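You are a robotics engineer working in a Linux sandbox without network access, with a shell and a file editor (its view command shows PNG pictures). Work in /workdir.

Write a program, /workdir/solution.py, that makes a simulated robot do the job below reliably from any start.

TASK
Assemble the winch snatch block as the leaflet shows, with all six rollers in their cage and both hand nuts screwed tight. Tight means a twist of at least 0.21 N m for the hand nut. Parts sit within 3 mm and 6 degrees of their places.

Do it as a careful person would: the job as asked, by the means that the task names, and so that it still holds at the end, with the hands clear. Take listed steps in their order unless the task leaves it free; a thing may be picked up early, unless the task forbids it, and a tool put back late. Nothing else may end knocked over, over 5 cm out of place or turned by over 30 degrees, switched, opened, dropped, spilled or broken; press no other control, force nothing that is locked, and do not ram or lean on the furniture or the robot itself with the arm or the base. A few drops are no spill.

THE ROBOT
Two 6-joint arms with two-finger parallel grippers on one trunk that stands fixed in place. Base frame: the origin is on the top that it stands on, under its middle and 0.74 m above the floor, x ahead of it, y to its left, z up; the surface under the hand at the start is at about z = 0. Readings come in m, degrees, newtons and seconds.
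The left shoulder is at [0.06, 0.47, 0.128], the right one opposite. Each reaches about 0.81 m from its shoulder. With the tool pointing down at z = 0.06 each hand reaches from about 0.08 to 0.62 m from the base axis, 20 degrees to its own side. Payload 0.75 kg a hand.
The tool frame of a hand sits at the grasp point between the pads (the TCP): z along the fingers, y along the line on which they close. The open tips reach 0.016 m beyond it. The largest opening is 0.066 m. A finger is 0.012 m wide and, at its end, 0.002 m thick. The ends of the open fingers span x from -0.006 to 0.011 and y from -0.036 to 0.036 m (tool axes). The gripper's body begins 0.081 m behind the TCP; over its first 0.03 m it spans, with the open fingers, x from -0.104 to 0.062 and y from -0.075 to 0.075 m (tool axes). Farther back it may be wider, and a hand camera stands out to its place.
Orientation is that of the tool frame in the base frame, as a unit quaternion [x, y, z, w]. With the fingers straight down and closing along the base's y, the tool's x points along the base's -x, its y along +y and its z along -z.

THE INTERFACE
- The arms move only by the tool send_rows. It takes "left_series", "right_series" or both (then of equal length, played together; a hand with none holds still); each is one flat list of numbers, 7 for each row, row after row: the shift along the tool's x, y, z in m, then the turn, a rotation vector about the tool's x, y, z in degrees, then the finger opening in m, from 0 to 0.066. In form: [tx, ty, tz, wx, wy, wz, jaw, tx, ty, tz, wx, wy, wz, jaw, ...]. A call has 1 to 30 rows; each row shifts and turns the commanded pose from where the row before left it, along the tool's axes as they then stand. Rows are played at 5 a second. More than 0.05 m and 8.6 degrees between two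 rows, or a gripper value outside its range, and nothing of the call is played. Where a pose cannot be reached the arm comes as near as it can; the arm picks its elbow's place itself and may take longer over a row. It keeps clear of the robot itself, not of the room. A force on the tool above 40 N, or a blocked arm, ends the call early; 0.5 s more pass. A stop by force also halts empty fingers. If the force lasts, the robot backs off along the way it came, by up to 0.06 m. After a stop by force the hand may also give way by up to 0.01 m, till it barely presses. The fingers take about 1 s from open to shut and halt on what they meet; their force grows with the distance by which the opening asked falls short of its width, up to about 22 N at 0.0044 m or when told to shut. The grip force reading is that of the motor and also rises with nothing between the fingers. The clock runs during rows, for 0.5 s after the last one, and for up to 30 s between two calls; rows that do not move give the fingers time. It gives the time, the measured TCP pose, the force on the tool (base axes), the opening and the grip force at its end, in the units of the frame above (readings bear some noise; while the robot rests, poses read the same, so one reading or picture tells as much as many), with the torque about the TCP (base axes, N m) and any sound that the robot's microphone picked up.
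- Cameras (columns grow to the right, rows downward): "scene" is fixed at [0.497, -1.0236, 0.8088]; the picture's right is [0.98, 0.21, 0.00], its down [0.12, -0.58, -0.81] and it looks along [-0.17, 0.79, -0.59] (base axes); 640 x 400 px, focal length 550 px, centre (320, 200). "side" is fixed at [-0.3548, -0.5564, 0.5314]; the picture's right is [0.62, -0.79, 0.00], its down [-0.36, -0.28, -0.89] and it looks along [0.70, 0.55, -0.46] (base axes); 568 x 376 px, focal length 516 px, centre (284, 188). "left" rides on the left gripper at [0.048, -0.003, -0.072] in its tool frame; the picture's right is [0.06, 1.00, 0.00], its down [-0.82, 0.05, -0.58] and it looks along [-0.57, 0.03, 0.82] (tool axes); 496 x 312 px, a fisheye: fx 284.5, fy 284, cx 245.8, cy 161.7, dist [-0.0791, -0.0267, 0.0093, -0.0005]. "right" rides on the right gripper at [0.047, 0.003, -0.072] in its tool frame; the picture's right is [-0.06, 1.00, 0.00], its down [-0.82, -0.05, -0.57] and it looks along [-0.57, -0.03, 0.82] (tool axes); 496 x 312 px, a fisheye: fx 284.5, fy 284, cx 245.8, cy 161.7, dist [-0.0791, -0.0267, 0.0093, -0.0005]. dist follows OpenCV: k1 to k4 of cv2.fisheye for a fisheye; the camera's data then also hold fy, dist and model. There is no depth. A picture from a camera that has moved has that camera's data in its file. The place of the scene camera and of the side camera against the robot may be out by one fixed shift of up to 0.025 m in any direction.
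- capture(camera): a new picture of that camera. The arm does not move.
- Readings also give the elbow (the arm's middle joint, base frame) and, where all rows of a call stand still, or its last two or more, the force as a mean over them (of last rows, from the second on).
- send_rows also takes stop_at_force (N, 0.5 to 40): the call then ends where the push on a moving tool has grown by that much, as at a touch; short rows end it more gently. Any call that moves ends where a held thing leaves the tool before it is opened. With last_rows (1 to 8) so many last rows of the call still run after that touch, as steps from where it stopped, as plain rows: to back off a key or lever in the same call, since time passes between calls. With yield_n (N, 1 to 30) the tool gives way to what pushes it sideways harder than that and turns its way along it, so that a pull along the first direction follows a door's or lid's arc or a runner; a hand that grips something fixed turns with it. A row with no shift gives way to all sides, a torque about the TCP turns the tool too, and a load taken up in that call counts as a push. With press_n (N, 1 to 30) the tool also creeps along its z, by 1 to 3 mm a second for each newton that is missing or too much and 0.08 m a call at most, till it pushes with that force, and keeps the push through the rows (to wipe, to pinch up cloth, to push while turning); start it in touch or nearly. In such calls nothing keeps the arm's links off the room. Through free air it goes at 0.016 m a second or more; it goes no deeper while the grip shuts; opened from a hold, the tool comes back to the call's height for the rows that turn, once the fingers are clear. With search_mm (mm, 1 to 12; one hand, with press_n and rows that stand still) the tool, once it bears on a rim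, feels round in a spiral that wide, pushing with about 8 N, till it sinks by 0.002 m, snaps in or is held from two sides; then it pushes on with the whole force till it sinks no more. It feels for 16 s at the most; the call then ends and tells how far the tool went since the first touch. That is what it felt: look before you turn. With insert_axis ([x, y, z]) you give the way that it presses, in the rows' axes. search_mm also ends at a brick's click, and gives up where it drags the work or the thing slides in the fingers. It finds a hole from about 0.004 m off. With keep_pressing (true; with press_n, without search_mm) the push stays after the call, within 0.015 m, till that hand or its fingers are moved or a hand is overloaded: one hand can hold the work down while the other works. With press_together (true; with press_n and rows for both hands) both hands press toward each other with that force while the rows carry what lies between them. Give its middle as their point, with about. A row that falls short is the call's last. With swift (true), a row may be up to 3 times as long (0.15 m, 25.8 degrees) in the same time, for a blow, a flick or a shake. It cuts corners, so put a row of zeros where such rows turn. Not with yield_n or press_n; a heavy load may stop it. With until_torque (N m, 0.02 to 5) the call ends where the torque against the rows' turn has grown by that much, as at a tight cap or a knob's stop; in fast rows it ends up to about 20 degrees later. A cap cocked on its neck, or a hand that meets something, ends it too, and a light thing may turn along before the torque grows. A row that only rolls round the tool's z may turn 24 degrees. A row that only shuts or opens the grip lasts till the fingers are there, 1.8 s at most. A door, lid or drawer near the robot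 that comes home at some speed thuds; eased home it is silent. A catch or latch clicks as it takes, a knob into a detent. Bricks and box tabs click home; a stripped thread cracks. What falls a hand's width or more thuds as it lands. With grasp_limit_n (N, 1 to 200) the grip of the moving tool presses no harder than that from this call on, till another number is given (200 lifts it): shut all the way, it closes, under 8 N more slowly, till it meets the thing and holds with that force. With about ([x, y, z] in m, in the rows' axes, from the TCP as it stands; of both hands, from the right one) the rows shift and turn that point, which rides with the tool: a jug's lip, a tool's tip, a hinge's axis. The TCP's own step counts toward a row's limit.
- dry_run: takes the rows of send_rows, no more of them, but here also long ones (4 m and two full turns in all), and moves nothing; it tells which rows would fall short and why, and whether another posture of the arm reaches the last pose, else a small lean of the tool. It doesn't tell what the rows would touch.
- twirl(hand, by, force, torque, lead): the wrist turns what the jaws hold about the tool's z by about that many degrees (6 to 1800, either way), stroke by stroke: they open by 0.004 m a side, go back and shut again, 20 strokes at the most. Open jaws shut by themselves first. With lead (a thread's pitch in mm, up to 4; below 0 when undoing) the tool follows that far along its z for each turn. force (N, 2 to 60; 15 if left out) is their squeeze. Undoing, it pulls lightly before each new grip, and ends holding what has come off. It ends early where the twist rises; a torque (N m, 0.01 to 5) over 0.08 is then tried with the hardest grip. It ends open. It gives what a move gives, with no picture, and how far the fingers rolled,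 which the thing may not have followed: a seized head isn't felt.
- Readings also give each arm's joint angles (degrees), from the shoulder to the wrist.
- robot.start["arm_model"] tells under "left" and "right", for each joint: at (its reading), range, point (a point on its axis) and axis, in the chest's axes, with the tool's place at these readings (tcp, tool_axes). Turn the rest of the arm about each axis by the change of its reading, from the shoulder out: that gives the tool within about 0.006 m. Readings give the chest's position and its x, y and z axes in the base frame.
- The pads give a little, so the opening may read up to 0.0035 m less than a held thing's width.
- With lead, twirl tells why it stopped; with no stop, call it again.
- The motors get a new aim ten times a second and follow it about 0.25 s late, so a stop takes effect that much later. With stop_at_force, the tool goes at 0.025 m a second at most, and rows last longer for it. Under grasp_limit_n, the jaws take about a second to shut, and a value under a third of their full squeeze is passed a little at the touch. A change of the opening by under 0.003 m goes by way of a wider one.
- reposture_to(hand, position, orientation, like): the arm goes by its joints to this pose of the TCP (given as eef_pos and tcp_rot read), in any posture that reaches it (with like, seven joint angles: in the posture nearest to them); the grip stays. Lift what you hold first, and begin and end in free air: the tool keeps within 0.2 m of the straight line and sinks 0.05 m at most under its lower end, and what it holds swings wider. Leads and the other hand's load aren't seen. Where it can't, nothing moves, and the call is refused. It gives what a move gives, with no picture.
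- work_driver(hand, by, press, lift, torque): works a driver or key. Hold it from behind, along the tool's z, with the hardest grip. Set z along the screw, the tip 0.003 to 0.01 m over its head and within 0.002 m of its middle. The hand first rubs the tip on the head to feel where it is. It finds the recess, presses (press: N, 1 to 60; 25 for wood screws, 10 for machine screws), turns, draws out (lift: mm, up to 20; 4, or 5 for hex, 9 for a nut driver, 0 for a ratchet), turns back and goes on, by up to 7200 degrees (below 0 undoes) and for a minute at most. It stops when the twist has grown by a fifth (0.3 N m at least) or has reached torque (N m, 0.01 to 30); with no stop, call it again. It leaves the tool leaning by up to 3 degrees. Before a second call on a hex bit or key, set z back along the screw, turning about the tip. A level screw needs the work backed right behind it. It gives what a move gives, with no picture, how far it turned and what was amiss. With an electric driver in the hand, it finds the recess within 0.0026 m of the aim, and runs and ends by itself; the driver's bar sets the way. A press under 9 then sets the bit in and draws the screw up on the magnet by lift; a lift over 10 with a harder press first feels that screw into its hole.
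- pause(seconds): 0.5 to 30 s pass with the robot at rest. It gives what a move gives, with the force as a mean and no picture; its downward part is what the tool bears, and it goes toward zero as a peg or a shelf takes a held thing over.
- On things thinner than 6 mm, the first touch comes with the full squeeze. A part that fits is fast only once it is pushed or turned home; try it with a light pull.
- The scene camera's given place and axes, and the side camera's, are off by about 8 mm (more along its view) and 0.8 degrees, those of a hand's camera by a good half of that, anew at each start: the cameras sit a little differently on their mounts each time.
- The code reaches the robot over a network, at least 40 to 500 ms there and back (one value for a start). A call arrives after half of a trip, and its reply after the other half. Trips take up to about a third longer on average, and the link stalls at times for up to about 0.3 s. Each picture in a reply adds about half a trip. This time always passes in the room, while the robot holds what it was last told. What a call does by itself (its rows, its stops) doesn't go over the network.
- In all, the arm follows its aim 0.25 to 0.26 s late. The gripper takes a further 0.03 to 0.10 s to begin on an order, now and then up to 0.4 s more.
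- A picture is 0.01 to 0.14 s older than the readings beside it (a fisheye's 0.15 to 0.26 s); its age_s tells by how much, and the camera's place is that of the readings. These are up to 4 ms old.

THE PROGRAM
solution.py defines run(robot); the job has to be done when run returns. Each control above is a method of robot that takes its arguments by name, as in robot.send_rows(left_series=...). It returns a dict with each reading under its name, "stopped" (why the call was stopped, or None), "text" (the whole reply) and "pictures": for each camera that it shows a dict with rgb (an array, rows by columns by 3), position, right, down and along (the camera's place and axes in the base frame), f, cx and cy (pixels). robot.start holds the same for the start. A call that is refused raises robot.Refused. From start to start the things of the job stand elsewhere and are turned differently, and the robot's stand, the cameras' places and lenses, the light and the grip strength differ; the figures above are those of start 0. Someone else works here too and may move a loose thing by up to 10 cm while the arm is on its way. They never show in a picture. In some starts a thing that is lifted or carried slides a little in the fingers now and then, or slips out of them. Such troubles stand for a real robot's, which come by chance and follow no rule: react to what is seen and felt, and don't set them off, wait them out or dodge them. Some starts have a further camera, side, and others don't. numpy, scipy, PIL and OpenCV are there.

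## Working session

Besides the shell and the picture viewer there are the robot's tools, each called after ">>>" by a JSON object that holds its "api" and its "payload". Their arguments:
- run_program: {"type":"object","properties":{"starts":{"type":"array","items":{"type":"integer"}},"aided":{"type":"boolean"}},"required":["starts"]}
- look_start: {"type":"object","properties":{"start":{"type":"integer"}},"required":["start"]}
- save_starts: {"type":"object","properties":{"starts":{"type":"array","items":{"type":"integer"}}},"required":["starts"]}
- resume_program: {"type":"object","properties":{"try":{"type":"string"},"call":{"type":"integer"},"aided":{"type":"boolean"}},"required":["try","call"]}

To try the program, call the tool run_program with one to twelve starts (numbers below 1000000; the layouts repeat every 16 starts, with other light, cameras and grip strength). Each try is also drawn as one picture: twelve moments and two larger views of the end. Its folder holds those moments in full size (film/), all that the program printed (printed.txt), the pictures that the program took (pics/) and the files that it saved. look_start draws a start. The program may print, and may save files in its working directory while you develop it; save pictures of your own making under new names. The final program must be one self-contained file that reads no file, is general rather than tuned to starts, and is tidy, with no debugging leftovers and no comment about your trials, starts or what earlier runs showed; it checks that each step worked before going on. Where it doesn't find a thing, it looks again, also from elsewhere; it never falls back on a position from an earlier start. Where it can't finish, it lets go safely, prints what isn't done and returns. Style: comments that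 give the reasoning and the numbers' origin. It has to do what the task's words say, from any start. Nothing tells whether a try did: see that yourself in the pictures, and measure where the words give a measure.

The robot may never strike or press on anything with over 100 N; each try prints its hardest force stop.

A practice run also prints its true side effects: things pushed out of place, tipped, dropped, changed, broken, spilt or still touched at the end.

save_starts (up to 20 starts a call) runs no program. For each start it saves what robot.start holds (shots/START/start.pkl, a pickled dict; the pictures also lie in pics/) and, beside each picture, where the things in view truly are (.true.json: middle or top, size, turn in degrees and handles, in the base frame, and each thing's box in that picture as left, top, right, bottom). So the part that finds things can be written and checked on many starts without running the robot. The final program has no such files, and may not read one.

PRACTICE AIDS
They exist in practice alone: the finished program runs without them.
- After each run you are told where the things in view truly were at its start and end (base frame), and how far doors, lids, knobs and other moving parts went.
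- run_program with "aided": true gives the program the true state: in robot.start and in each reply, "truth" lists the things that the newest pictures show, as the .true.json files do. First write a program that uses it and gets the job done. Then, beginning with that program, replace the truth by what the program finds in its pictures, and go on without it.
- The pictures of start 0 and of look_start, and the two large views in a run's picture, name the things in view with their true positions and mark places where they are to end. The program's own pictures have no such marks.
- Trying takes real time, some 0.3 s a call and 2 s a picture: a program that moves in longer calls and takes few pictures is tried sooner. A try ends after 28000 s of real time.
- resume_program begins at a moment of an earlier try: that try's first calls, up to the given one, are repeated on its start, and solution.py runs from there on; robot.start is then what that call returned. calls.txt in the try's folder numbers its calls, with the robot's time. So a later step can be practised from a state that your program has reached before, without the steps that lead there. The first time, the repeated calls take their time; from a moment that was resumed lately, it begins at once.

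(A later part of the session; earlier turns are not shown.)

View /workdir/v/a.png

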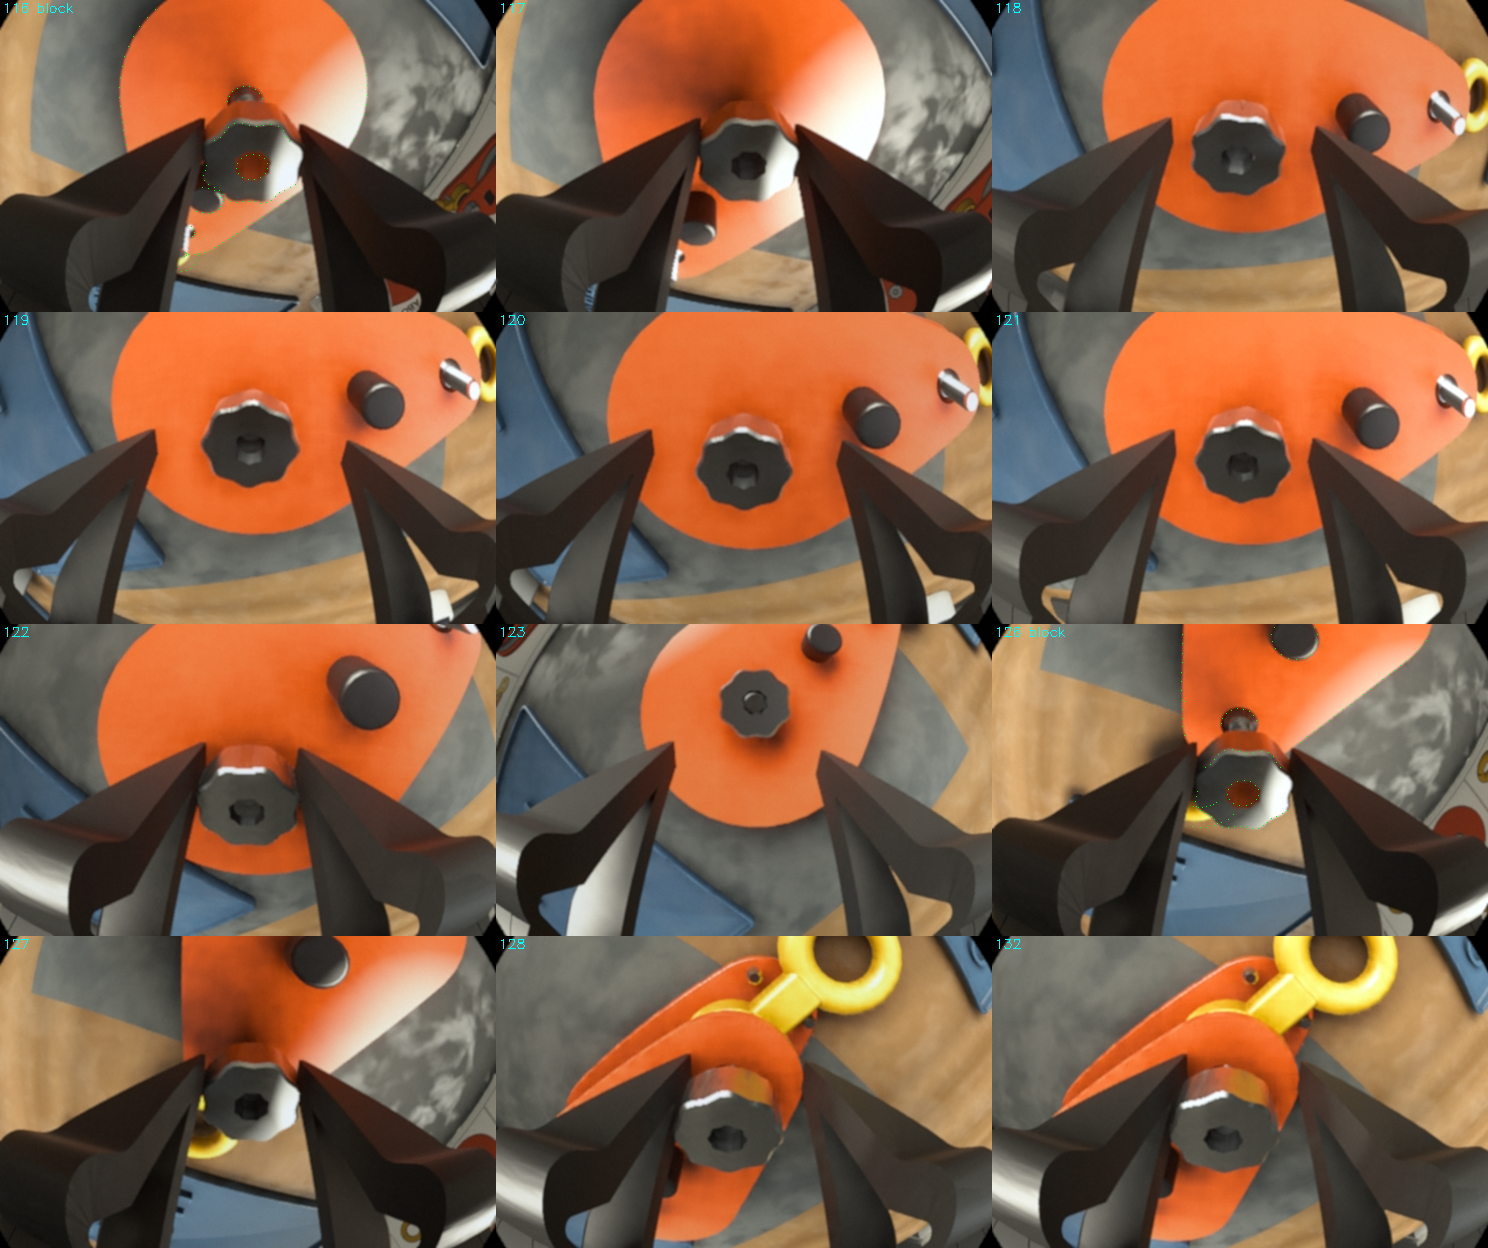

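```bash
cd /workdir; ls dev dev/src; wc -l dev/src/*.py
```

```text
dev:
an_ctl.py
arm_jointff.py
arm_sense_old.py
ba0.pkl
ba0.py
base0.py
build.sh
fing0.py
fitlag.py
h_asm.py
h_base.py
h_ctl.py
h_ik.py
h_nut.py
h_pick.py
h_state.py
h_survey.py
kin0.py
lg.sh
lib.py
mock.py
off.py
pics.py
plot.py
showlog.py
src
sub.py
tr.py
vis0.py
withstate.sh

dev/src:
00_head.py
10_geom.py
15_shapes.py
20_arm.py
30_view.py
40_fit.py
45_search.py
50_plan.py
60_bench.py
70_handle.py
80_build.py
   22 dev/src/00_head.py
   70 dev/src/10_geom.py
  223 dev/src/15_shapes.py
  274 dev/src/20_arm.py
  119 dev/src/30_view.py
  219 dev/src/40_fit.py
   73 dev/src/45_search.py
   59 dev/src/50_plan.py
  120 dev/src/60_bench.py
  162 dev/src/70_handle.py
  159 dev/src/80_build.py
 1500 total
```

```bash
cd /workdir/dev; cat src/00_head.py src/10_geom.py src/15_shapes.py
```

```text
"""Assembles the winch snatch block in the order of its leaflet.

Lengths are in mm and angles in radians; metres and degrees appear only at the robot's
interface. A pose is a 4 x 4 matrix in the base frame. The "hand" frame has its origin
between the fingertips, z up along the fingers, y along their closing line and x towards
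the side that the hand's camera looks at, so an upright hand is a plain turn about z.
"""
import copy
import functools
import itertools
import time
from typing import NamedTuple

import cv2
import numpy as np
from scipy.spatial.transform import Rotation

DEG = np.pi / 180


class Setback(Exception):
    """A step did not work out; it may be tried again after a fresh look."""
# ------------------------------------------------------------------------------ poses

def rot_z(angle):
    c, s = np.cos(angle), np.sin(angle)
    return np.array([[c, -s, 0], [s, c, 0], [0, 0, 1]])


def rot_y(angle):
    c, s = np.cos(angle), np.sin(angle)
    return np.array([[c, 0, s], [0, 1, 0], [-s, 0, c]])


def rot(vector):
    return cv2.Rodrigues(np.array(vector, float))[0]


def rotvec(matrix):
    return Rotation.from_matrix(matrix).as_rotvec()


def pose(position=(0, 0, 0), axes=np.eye(3)):
    result = np.eye(4)
    result[:3, :3], result[:3, 3] = axes, position
    return result


def inverse(frame):
    return pose(-frame[:3, :3].T @ frame[:3, 3], frame[:3, :3].T)


def apply(frame, points):
    return np.asarray(points) @ frame[:3, :3].T + frame[:3, 3]


def raised(frame, height):
    return pose((0, 0, height)) @ frame


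def nudged(frame, twist):
    """The pose shifted by twist[:3] and turned about its own origin by twist[3:]."""
    return pose(frame[:3, 3] + twist[:3], rot(twist[3:]) @ frame[:3, :3])


def twist_between(old, new):
    return np.r_[new[:3, 3] - old[:3, 3], rotvec(new[:3, :3] @ old[:3, :3].T)]


def yaw_of(frame):
    return np.arctan2(frame[1, 0] - frame[0, 1], frame[0, 0] + frame[1, 1])


def tilt_of(frame):
    return np.arccos(np.clip(frame[2, 2], -1, 1))


def wrap(angle, period=2 * np.pi):
    return (angle + period / 2) % period - period / 2


def length(vectors):
    return np.linalg.norm(vectors, axis=-1)


def first(option):
    return option[0]


def apart(one, other):
    """Level distance between two poses."""
    return length(one[:2, 3] - other[:2, 3])
# ------------------------------------------------------------------------------ shapes
# All dimensions were triangulated from hand-camera pictures. Polished sides mirror the
# bench, so mostly the rims of top faces serve as edges. An edge point is a row of
# (position, tangent, reach): the outline of a rounded body lies "reach" off its centre line.

def arc(radius, z, centre=(0, 0), span=(0, 2 * np.pi), reach=0):
    count = max(3, int((span[1] - span[0]) * (1.6 + radius / 6)))
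    a = span[0] + (np.arange(count) + 0.5) / count * (span[1] - span[0])
    return np.c_[centre[0] + radius * np.cos(a), centre[1] + radius * np.sin(a),
                 np.full(count, z), -np.sin(a), np.cos(a), np.zeros(count), np.full(count, reach)]


def straight(start, end, count, reach=0):
    start, way = np.array(start, float), np.subtract(end, start)
    steps = (np.arange(count)[:, None] + 0.5) / count
    return np.c_[start + steps * way, np.tile([*way / length(way), reach], (count, 1))]


def polar(radius, angle, z=0):
    return np.array([radius * np.cos(angle), radius * np.sin(angle), z])


def turned(edges, angle):
    return np.c_[edges[:, :3] @ rot_z(angle).T, edges[:, 3:6] @ rot_z(angle).T, edges[:, 6]]


def seen_from_above(edges):
    normals = edges[:, [4, 3]] * (1, -1)
    return edges[:, :2] + edges[:, 6:] * normals, normals


def tube(inner, outer, bottom, top, centre=(0, 0)):
    """An upright hollow cylinder; bodies are unions of these."""
    return [centre[0], centre[1], inner or -np.inf, outer, bottom, top]


def flanks(radius, height):
    """The sides and the foot of an upright cylinder."""
    return [arc(radius, 0.5)[::2],
            *(straight((0, 0, 1), (0, 0, height - 1), 3, side * radius) for side in (-1, 1))]


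def cheek_rim(span, z):
    """A cheek is the hull of a disc of 61 mm radius and one of 26 mm, "span" apart."""
    a = np.arccos((61 - 26) / span)
    return [arc(61, z, span=(a, 2 * np.pi - a)), arc(26, z, (span, 0), (-a, a)),
            *(straight(polar(61, s, z), polar(26, s, z) + (span, 0, 0), 20) for s in (a, -a))]


def cheek_plate(span, top):
    return [tube(0, 61 - 35 * t, 0, top, (span * t, 0)) for t in (0, 0.4, 0.75, 1)]


def prong_top(angle):
    span = (angle - 12 * DEG, angle + 12 * DEG)
    return [arc(16.8, 20, span=span), arc(27.85, 20, span=span),
            *(straight(polar(17, a, 20), polar(27.5, a, 20), 4) for a in span)]


def lobed_rim():
    """A nut has eight lobes of 1 mm on a radius of 14.9 mm."""
    corners = [polar(14.9 + np.cos(8 * a), a, 18) for a in np.linspace(0, 2 * np.pi, 49) + np.pi / 48]
    return [straight(start, end, 1) for start, end in zip(corners, corners[1:])]


class Shape:
    """A kind of part. Its origin is on its main axis, at its underside."""

    def __init__(self, name, edges, tubes, period=0, levels=(0, 4), top_view=None):
        self.name, self.edges, self.tubes = name, np.vstack(edges), np.array(tubes, float)
        self.period = period * DEG   # the turn after which it looks the same; 0 if round
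        self.levels = levels         # heights it may rest at: bench 0, tray 4, riser 12
        self.upright = self
        self.height = self.tubes[:, 5].max()
        self.radius = (length(self.tubes[:, :2]) + self.tubes[:, 3]).max()
        # A search begins with the circles about the main axis, which no turn changes;
        # a shape that has none is tried at every 15 degrees.
        self.top_view = self.edges if top_view is None else np.vstack(top_view)
        spots, normals = seen_from_above(self.top_view)
        about_axis = abs((spots * normals[:, ::-1] * (1, -1)).sum(axis=1)) < 1e-6
        rings, points = np.unique(np.c_[length(spots), self.top_view[:, 2]][about_axis].round(2),
                                  axis=0, return_counts=True)
        circles = [turned(arc(*ring), a) for ring in rings[points > 6] for a in (0, 1, 2)]
        self.patterns = ([np.vstack(circles)] if circles else
                         [turned(self.top_view, a) for a in np.arange(0, self.period, 15 * DEG)])

    def distance(self, x, y, z):
        result = np.inf
        for cx, cy, inner, outer, bottom, top in self.tubes.tolist():
            r = np.hypot(x - cx, y - cy)
            result = np.minimum(result, np.maximum(np.maximum(r - outer, inner - r),
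                                                   np.maximum(z - top, bottom - z)))
        return result


STUDS = MAIN_STUD, STUD_2 = (0, 0), (95, 0)
KNOB = (47.5, 0)
PRONGS = np.arange(6) * 60 * DEG + 30 * DEG
LOWER_CHEEK = Shape(
    "lower cheek",
    [*cheek_rim(113, 8), arc(29.9, 12), arc(39.9, 12),
     *(arc(r, z, at) for at in STUDS for r, z in ((7.8, 40.8), (4, 63)))],
    [*cheek_plate(113, 8), tube(30, 40, 8, 12),
     *(tube(0, r, 8, top, at) for at in STUDS for r, top in ((7.8, 41), (5, 63))),
     *(tube(0, 2, 8, 21, (129, y)) for y in (-12.3, 12.3))], 360, (0,))
UPPER_CHEEK = Shape(
    "upper cheek", [*cheek_rim(95, 5.6), arc(8, 5.6), arc(8, 5.6, STUD_2), arc(8.4, 24, KNOB)],
    [*cheek_plate(95, 5.6), tube(0, 9, 5, 24, KNOB)], 360, (0, 4, 12))
WASHER = Shape("washer", [arc(28, 4), arc(8.2, 4)], [tube(8.2, 28, 0, 4)], 0, (0, 4, 12))
SHEAVE = Shape("sheave", [arc(54.5, 21), arc(29, 21)], [tube(29, 55, 0, 21)])
RACE = Shape("inner race", [arc(15.6, 22), arc(8.7, 22)], [tube(8.3, 16, 0, 22)])
CAGE = Shape(
    "cage", [arc(28.15, 2), arc(16.25, 2), *(e for a in PRONGS for e in prong_top(a))],
    [tube(16.3, 28.2, 0, 2), *(tube(0, 0.22 * r, 2, 20, polar(r, a))
                               for a in PRONGS for r in (20, 23.5))], 60)
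ROLLER = Shape("roller", [arc(5.1, 19), *flanks(6, 19)], [tube(0, 6, 0, 19)], top_view=[arc(5.1, 19)])
BUSH = Shape("bush", [arc(12.2, 30), arc(8.5, 30), arc(12.2, 0)], [tube(8.3, 12.2, 0, 30)])
EYE = Shape(
    "eye",
    [arc(22, 16), arc(13, 16), arc(21, 8, (66, 0), reach=-7),
     arc(21, 8, (66, 0), (-2.7, 2.7), 7),
     *(straight((23, 6 * side, 13), (38, 6 * side, 13), 4, -2 * side) for side in (-1, 1))],
    [tube(13, 22, 0, 16), tube(14, 28, 4, 12, (66, 0)),
     *(tube(0, 7.5, 1, 15, (x, 0)) for x in (25, 32, 39))], 360)
NUT = Shape("hand nut", [*lobed_rim(), arc(4.75, 18)], [tube(5, 16, 0, 18)], 45)


class Lying(Shape):
    """A round part that has fallen over. Its origin is on the floor under its middle."""

    def __init__(self, upright):
        inner, r, _, height = upright.tubes[0, 2:]
        half = height / 2
        self.tipped = pose((-half, 0, r), rot_y(90 * DEG))
        rims = np.vstack([arc(radius, height) for radius in (inner + 0.4, r - 0.5) if radius > 0])
        end = np.c_[apply(self.tipped, rims[:, :3]), rims[:, 3:6] @ rot_y(90 * DEG).T, rims[:, 6]]
        sides = [straight((1 - half, 0, r), (half - 1, 0, r), 10, side * r) for side in (-1, 1)]
        crests = [straight((x, -0.8 * r, 1.8 * r), (x, 0.8 * r, 1.8 * r), 6) for x in (-half, half)]
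        super().__init__(upright.name, [end, turned(end, np.pi), *sides],
                         [tube(0, r, 0, 2 * r, (x, 0)) for x in (-half / 2, half / 2)],
                         180, top_view=sides + crests)
        self.upright = upright

    def distance(self, x, y, z):
        return self.upright.distance(self.tipped[2, 3] - z, y, x - self.tipped[0, 3])


LYING = {shape: Lying(shape) for shape in (RACE, ROLLER, BUSH, NUT)}


class Tray(Shape):
    """A tray of 280 by 240 mm, with a floor 4 mm thick and a rim 11 mm high."""

    def __init__(self):
        corners = [(138, 118, 11), (-138, 118, 11), (-138, -118, 11), (138, -118, 11)]
        super().__init__("tray", [straight(corners[i - 1], corners[i], 40) for i in range(4)],
                         [tube(0, 184, 0, 11)], 180, (0,))

    def distance(self, x, y, z):
        outside = np.maximum(abs(x) - 140, abs(y) - 120)
        return np.maximum(outside, np.minimum(z - 4, np.maximum(z - 11, -7 - outside)))


TRAY = Tray()


class Part:
    def __init__(self, shape, frame):
        self.shape, self.pose, self.levels = shape, frame, shape.levels
        self.support = 0.0    # the share of its visible edges that the last fit found
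        self.evidence = 0.0   # the same, marked down where few pictures showed it

    @property
    def position(self):
        return self.pose[:3, 3]

    def covers(self, position, margin=0.0):
        """Whether a place lies within the part's outline, seen from above."""
        centres = apply(self.pose, self.shape.tubes[:, [0, 1, 4]])[:, :2]
        return (length(centres - position[:2]) < self.shape.tubes[:, 3] + margin).any()

    def distance(self, points):
        """About how far these points lie outside the body; below zero inside."""
        local = apply(inverse(self.pose), points).astype(np.float32)
        return self.shape.distance(local[..., 0], local[..., 1], local[..., 2])


# Cross-sections of a finger: height, from x, to x, and inner and outer side beyond the jaw.
FINGER = np.array([(2, -5, 5, 0, 1.8), (36, -13, 17.3, 3.3, 16.4), (51, -18, 22.6, 4.8, 26),
                   (64, -25, 27, 6, 30), (82, -25, 40, 8, 40)])


def finger_corners(opening, side):
    return np.array([[(x, side * (opening / 2 + y), z) for x in (x0, x1) for y in (y0, y1)]
                     for z, x0, x1, y0, y1 in FINGER])


def finger_edges(opening):
    """The fingers' outline as their own camera sees it."""
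    lines = [((-3.3, -0.09, 2.17), (3.3, -0.09, 2.08), 8),
             ((5.55, 0.07, 3.68), (22.6, 4.81, 51.0), 29),
             ((-5.41, 2.7, 4.45), (-11.75, 16.4, 36.0), 28)]
    return np.vstack([straight(*(np.add(line[:2], (0, opening / 2, 0)) * (1, side, 1)), line[2])
                      for line in lines for side in (-1, 1)])


# The part of the bench that the arms can reach: its corner and its size.
BENCH = np.array([(10, -500), (704, 1024)])


def furniture_distance(points):
    """Distance from the fixed things: the leaflet's board, the trunk's pole, the arms' feet."""
    x, y, z = np.moveaxis(points, -1, 0)
    board = np.maximum((528 - x) * np.sin(62 * DEG) + z * np.cos(62 * DEG), abs(y - 82) - 213)
    off_foot = np.hypot(x - 60, abs(y) - 470)
    feet = np.minimum(np.maximum(off_foot - 110, z - 20), np.maximum(off_foot - 75, z - 180))
    return np.minimum(np.minimum(board, np.hypot(x, y) - 55) - 8, feet)


def open_bench(area, scale=1):
    """A map of the places in an area (corner, size) that no furniture stands on."""
    x, y = np.meshgrid(*(corner + np.arange(0, size, scale) for corner, size in np.transpose(area)))
    return furniture_distance(np.dstack([x, y, 0 * x])) > -8
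```

```bash
cd /workdir/dev; cat src/20_arm.py
```

```text
# ------------------------------------------------------------------------------- arms

# The hand frame in the tool frame; the fingertips' middle was triangulated from pictures.
HAND = pose((3.45, 0, 16), np.diag([-1.0, 1.0, -1.0]))
OPEN = 66.0
# How far each joint trails its command, either way, before friction lets it move. These are
# three quarters of what was measured, as too much would make a joint jump when it reverses.
SLACK = np.array([0.12, 0.4, 0.3, 0.1, 0.1, 0.1]) * DEG
# A joint counts as reversed in full once it has to go back by twice this.
REVERSAL = np.array([0.03, 0.07, 0.06, 0.05, 0.05, 0.05]) * DEG

# What parts an arm's readings from the truth, with the spread that each term may have.
# These terms account for the camera's true pose to about 0.3 mm and 0.1 degrees.
OFFSET, FLEX, SHIFT, LEAN, MOUNT = (slice(0, 6), slice(6, 10), slice(10, 13),
                                    slice(13, 15), slice(15, 18))
ERROR_SPREAD = np.r_[np.array([1.2, 0.5, 0.5, 3.5, 3.5, 1.5]) * DEG,  # joint zeros
                     np.array([0.1, 0.15, 0.3, 0.3]) * DEG,           # bending per N m
                     4, 4, 5, 0.5 * DEG, 0.5 * DEG,                   # the arm's foot
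                     np.full(3, 0.35 * DEG)]                          # camera on its mount


class Linkage:
    """One arm's six joints: waist, shoulder, elbow, forearm roll, wrist pitch and roll."""

    def __init__(self, start, side):
        model = start["arm_model"][side]
        points = np.array(model["point"]) * 1000
        self.shoulder = points[1] + np.array(start["chest position"]) * 1000
        upper = points[3] - points[1]
        self.links = length([upper, points[5] - points[3],
                             np.array(model["tcp"]) * 1000 - points[5]])
        # The upper arm is cranked: the elbow lies ahead of where the shoulder's angle points.
        ahead = np.cross(model["axis"][1], (0, 0, 1))
        self.crank = np.arctan2(upper @ ahead, upper[2]) - model["at"][1] * DEG
        self.limits = np.delete(model["range"], 2, axis=0) * DEG
        self.errors = np.zeros(len(ERROR_SPREAD))
        self.mid_bench = self.joints(pose((300, self.shoulder[1] / 3, 60)))

    def chain(self, q):
        """The hand's pose, and each joint's axis and a point on it."""
        waist = rot_z(q[0])
        elbow = self.shoulder + self.links[0] * waist @ rot_y(q[1] + self.crank)[:, 2]
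        forearm = waist @ rot_y(q[1] + q[2]) @ rot_z(q[3])
        wrist = elbow + self.links[1] * forearm[:, 2]
        tool = forearm @ rot_y(q[4]) @ rot_z(q[5])
        axes = [waist[:, 2], waist[:, 1], waist[:, 1], forearm[:, 2], forearm[:, 1], tool[:, 2]]
        points = [self.shoulder, self.shoulder, elbow, wrist, wrist, wrist]
        return (pose(wrist + self.links[2] * tool[:, 2], tool) @ HAND,
                np.array(axes), np.array(points))

    def jacobian(self, q):
        hand, axes, points = self.chain(q)
        return np.vstack([np.cross(axes, hand[:3, 3] - points).T, axes.T])

    def joints(self, hand):
        """Inverse of chain(); a pose out of reach gives a stretched elbow."""
        tool = hand @ inverse(HAND)
        wrist = tool[:3, 3] - self.links[2] * tool[:3, 2] - self.shoulder
        a, b = self.links[:2]
        bend = np.arccos(np.clip((wrist @ wrist - a * a - b * b) / (2 * a * b), -1, 1))
        waist = np.arctan2(wrist[1], wrist[0])
        upper = (np.arctan2(length(wrist[:2]), wrist[2])
                 - np.arctan2(b * np.sin(bend), a + b * np.cos(bend)))
        rest = (rot_z(waist) @ rot_y(upper + bend)).T @ tool[:3, :3]
        return np.array([waist, upper - self.crank, bend + self.crank,
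                         np.arctan2(rest[1, 2], rest[0, 2]), tilt_of(rest),
                         np.arctan2(rest[2, 1], -rest[2, 0])])

    def _weight_torques(self, q):
        """The torques in N m on the four middle joints, at about 8 N a link."""
        hand, axes, points = self.chain(q)
        middles = [(points[1] + points[2]) / 2, (points[2] + points[3]) / 2,
                   apply(hand, (0, 0, 125))]
        levers = np.array([sum(m - points[j] for m in middles[min(j, 3) - 1:])
                           for j in range(1, 5)])
        return 0.008 * (axes[1:5, 1] * levers[:, 0] - axes[1:5, 0] * levers[:, 1])

    def lag(self, q, sense):
        """How far the joints trail their command when they are driven in this sense.

        The shoulder also sags, and rubs harder, with its load; a fit over the whole reach.
        """
        load = self._weight_torques(q)[0]
        return SLACK * sense + np.eye(6)[1] * (1.0 - (0.235 - 0.075 * sense[1]) * load) * DEG

    def _misreading(self, q, errors):
        """True minus read joint angles: a false zero, and bending under the arm's weight."""
        return errors[OFFSET] + np.r_[0, errors[FLEX] * self._weight_torques(q), 0]

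    def _footing(self, errors):
        """Misplacement of the whole arm, such that SHIFT is the hand's error at mid-bench."""
        q = self.mid_bench
        bent = self.chain(q + self._misreading(q, errors))[0][:3, 3]
        lean = rot(np.r_[errors[LEAN], 0])
        return pose(self.chain(q)[0][:3, 3] + errors[SHIFT] - lean @ bent, lean)

    def true_pose(self, q, errors=None):
        errors = self.errors if errors is None else errors
        return self._footing(errors) @ self.chain(q + self._misreading(q, errors))[0]

    def readings_at(self, hand):
        """The joint readings at which the hand truly has this pose."""
        q = self.joints(inverse(self._footing(self.errors)) @ hand)
        return q - self._misreading(q - self.errors[OFFSET], self.errors)

    def reaches(self, hand, least_bend=20 * DEG):
        """A nearly straight elbow counts as out of reach: friction rules the arm there."""
        q = self.readings_at(hand)
        spare = np.minimum(q - self.limits[:, 0], self.limits[:, 1] - q)
        return q[2] - self.crank > least_bend and q[4] > 12 * DEG and spare.min() > 5 * DEG


class Arm:
    """Moves one hand to true poses, making up for the friction in its joints."""

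    def __init__(self, robot, side):
        self.robot, self.side = robot, side
        self.linkage = Linkage(robot.start, side)
        self._take(robot.start)
        self.mount = inverse(self.read) @ camera_pose(robot.start["pictures"][side])
        self.aim = self.read        # the commanded pose, in the terms of the readings
        self.plan = self.hand       # the true pose that this command is meant to give
        self.lead = np.zeros(2)     # how far aside of a goal the plan has to lie to hit it
        self.sense = np.zeros(6)    # the way each joint was last driven, -1 to 1
        self.jaw = OPEN             # the commanded opening
        self.load = None            # the part in the fingers
        self.held = np.eye(4)       # its pose in the hand frame

    def _take(self, reply):
        self.reply = reply
        self.read = pose(np.array(reply[self.side + "_eef_pos"]) * 1000,
                         Rotation.from_quat(reply[self.side + "_tcp_rot"]).as_matrix()) @ HAND
        self.q = self.linkage.joints(self.read)
        self.opening = reply[self.side + "_opening"] * 1000

    @property
    def hand(self):
        return self.linkage.true_pose(self.q)

    @property
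    def tip(self):
        """The point, in the hand frame, that has to land exactly."""
        return self.held[:3, 3] if self.load else np.zeros(3)

    @property
    def push(self):
        """The upward force on the hand in N, the joints' friction included."""
        return self.reply[self.side + "_wrist_force"][2]

    def grips(self, width):
        """Whether the fingers are shut on something this wide; their pads give by up to 3.5 mm."""
        return self.jaw == 0 and width - 4 < self.opening < width + 2

    def bearing(self, position):
        offset = np.asarray(position)[:2] - self.linkage.shoulder[:2]
        return np.arctan2(offset[1], offset[0])

    def look(self):
        time.sleep(0.2)   # a picture is about that old, and must not show the arm still moving
        return View(self, self.robot.capture(camera=self.side)["pictures"][self.side])

    def _rows(self, aims):
        """Rows that lead the command through these poses, within the row limits."""
        rows = []
        tools = [aim @ inverse(HAND) for aim in [self.aim, *aims]]
        for old, new in zip(tools, tools[1:]):
            twist = twist_between(old, new)
            count = 1 + int(max(length(twist[:3]) / 49, length(twist[3:]) / (8.5 * DEG)))
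            for i in range(count):
                axes = nudged(old, twist * i / count)[:3, :3]
                rows.append([*(twist[:3] @ axes / count / 1000),
                             *(twist[3:] @ axes / count / DEG), self.jaw / 1000])
        return rows

    def _series(self, rows):
        return {self.side + "_series": [float(value) for row in rows for value in row]}

    def _send(self, aims, **options):
        rows = self._rows(aims)
        for i in range(0, len(rows), 30):
            try:
                self._take(self.robot.send_rows(**self._series(rows[i:i + 30]), **options))
            except self.robot.Refused as refusal:
                raise Setback(f"the {self.side} arm refused a move: {refusal}") from refusal
            if self.reply["stopped"] or "out of reach" in self.reply["text"]:
                # The command stays about where the arm got to.
                self.aim, self.plan = self.read, self.hand
                raise Setback(f"the {self.side} arm stopped: "
                              f"{self.reply['stopped'] or 'pose out of reach'}")
        self.aim = aims[-1]

    def follow(self, path, rest=0):
        """Leads the hand through these poses, a row each.

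        Where a joint reverses, its command jumps across the slack. Otherwise the wrist would
        start before the shoulder, and swing the fingers some 6 mm aside.
        """
        aims, goals = [], [self.linkage.readings_at(hand) for hand in (self.plan, *path)]
        for old, new in zip(goals, goals[1:]):
            self.sense = np.clip(self.sense + (new - old) / REVERSAL, -1, 1)
            aims.append(self.linkage.chain(new + self.linkage.lag(new, self.sense))[0])
        self.plan = path[-1]
        self._send(aims + aims[-1:] * rest)

    def polar(self, hand):
        """A pose as the arm has it: radius, bearing, height, roll and a lean vector."""
        bearing = self.bearing(hand[:3, 3])
        return np.r_[length(hand[:2, 3] - self.linkage.shoulder[:2]), bearing, hand[2, 3],
                     wrap(yaw_of(hand) - bearing), rotvec(rot_z(-yaw_of(hand)) @ hand[:3, :3])]

    def from_polar(self, radius, bearing, z, roll, *lean):
        return pose(self.linkage.shoulder * (1, 1, 0) + polar(radius, bearing, z),
                    rot_z(bearing + roll) @ rot(lean or (0, 0, 0)))

    def within_reach(self, hand):
        """The pose, leant and shifted along the arm just as far as it needs to get there."""
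        radial = polar(1, self.bearing(hand[:3, 3]))
        side = 1 if self.polar(hand)[0] > 200 else -1
        for _ in range(30):
            if self.linkage.reaches(hand):
                return hand
            hand = nudged(hand, side * np.r_[-2 * radial, np.cross(radial, (0, 0, 2 * DEG))])
        raise Setback(f"the {self.side} arm cannot reach a place")

    def way(self, stations, pace):
        """Poses from here through the stations, at so many mm a row.

        The way curves round the arm's foot, and the hand turns as its wrist allows.
        """
        path, stations = [], [self.plan, *stations]
        for start, end in zip(stations, stations[1:]):
            old, new = self.polar(start), self.polar(end)
            change = new - old
            turn = np.hypot(change[1] + change[3], length(change[4:]))
            count = 1 + int(max(length(end[:3, 3] - start[:3, 3]) / pace, turn / (7.5 * DEG)))
            path += [self.from_polar(*at) for at in np.linspace(old, new, count + 1)[1:]]
        return [self.within_reach(hand) for hand in path]

    def miss(self, goal):
        return apply(goal, self.tip) - apply(self.hand, self.tip)

    def lower(self, goal, pace=4.0, free=0.0):
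        """Sinks to the goal, or until something holds it up; gives the height that is left.

        Each step takes up half of the sideways miss. Within "free" mm from the start nothing
        is in the way, so the steps are long there. A touch shows in two ways at once: the hand
        falls behind its command, and the force grows, by about 1 N for each mm of that.
        """
        gap, behind, pushes = -self.miss(goal)[2], 0.0, [4.0]
        wary = max(gap - free, 0)
        while gap > 0.6 and behind < 16 and (behind < 2 or self.push < np.median(pushes) + 5):
            step = max(np.clip(gap, 1, pace), 0.65 * (gap - wary))
            end = pose((*self.lead, self.plan[2, 3] - goal[2, 3] - step)) @ goal
            self.follow(self.way([end], max(2.1, step / 4)))
            miss = self.miss(goal)
            self.lead = np.clip(self.lead + miss[:2] / 2, -6, 6)
            gap, behind = -miss[2], max(0.0, behind + min(step, pace) - 1.5 * (gap + miss[2]))
            pushes += [] if behind else [self.push]
            note("lower", None, [], miss @ rot_z(self.q[0]), self.push)
        return gap

    def approach(self, goal):
        if self.lower(raised(goal, 0.6), free=np.inf) > 5:
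            raise Setback(f"something is in the {self.side} hand's way")

    def rise(self, height):
        """Goes straight up, gently at first while the joints reverse."""
        height += self.hand[2, 3] - self.plan[2, 3]
        self.follow(self.way([raised(self.plan, z) for z in (2, 5, 10) if z < height]
                             + [raised(self.plan, height)], 12))

    def fingers(self, opening):
        self.jaw = float(np.clip(opening, 0, OPEN))
        self._send([self.aim] * 2)
```

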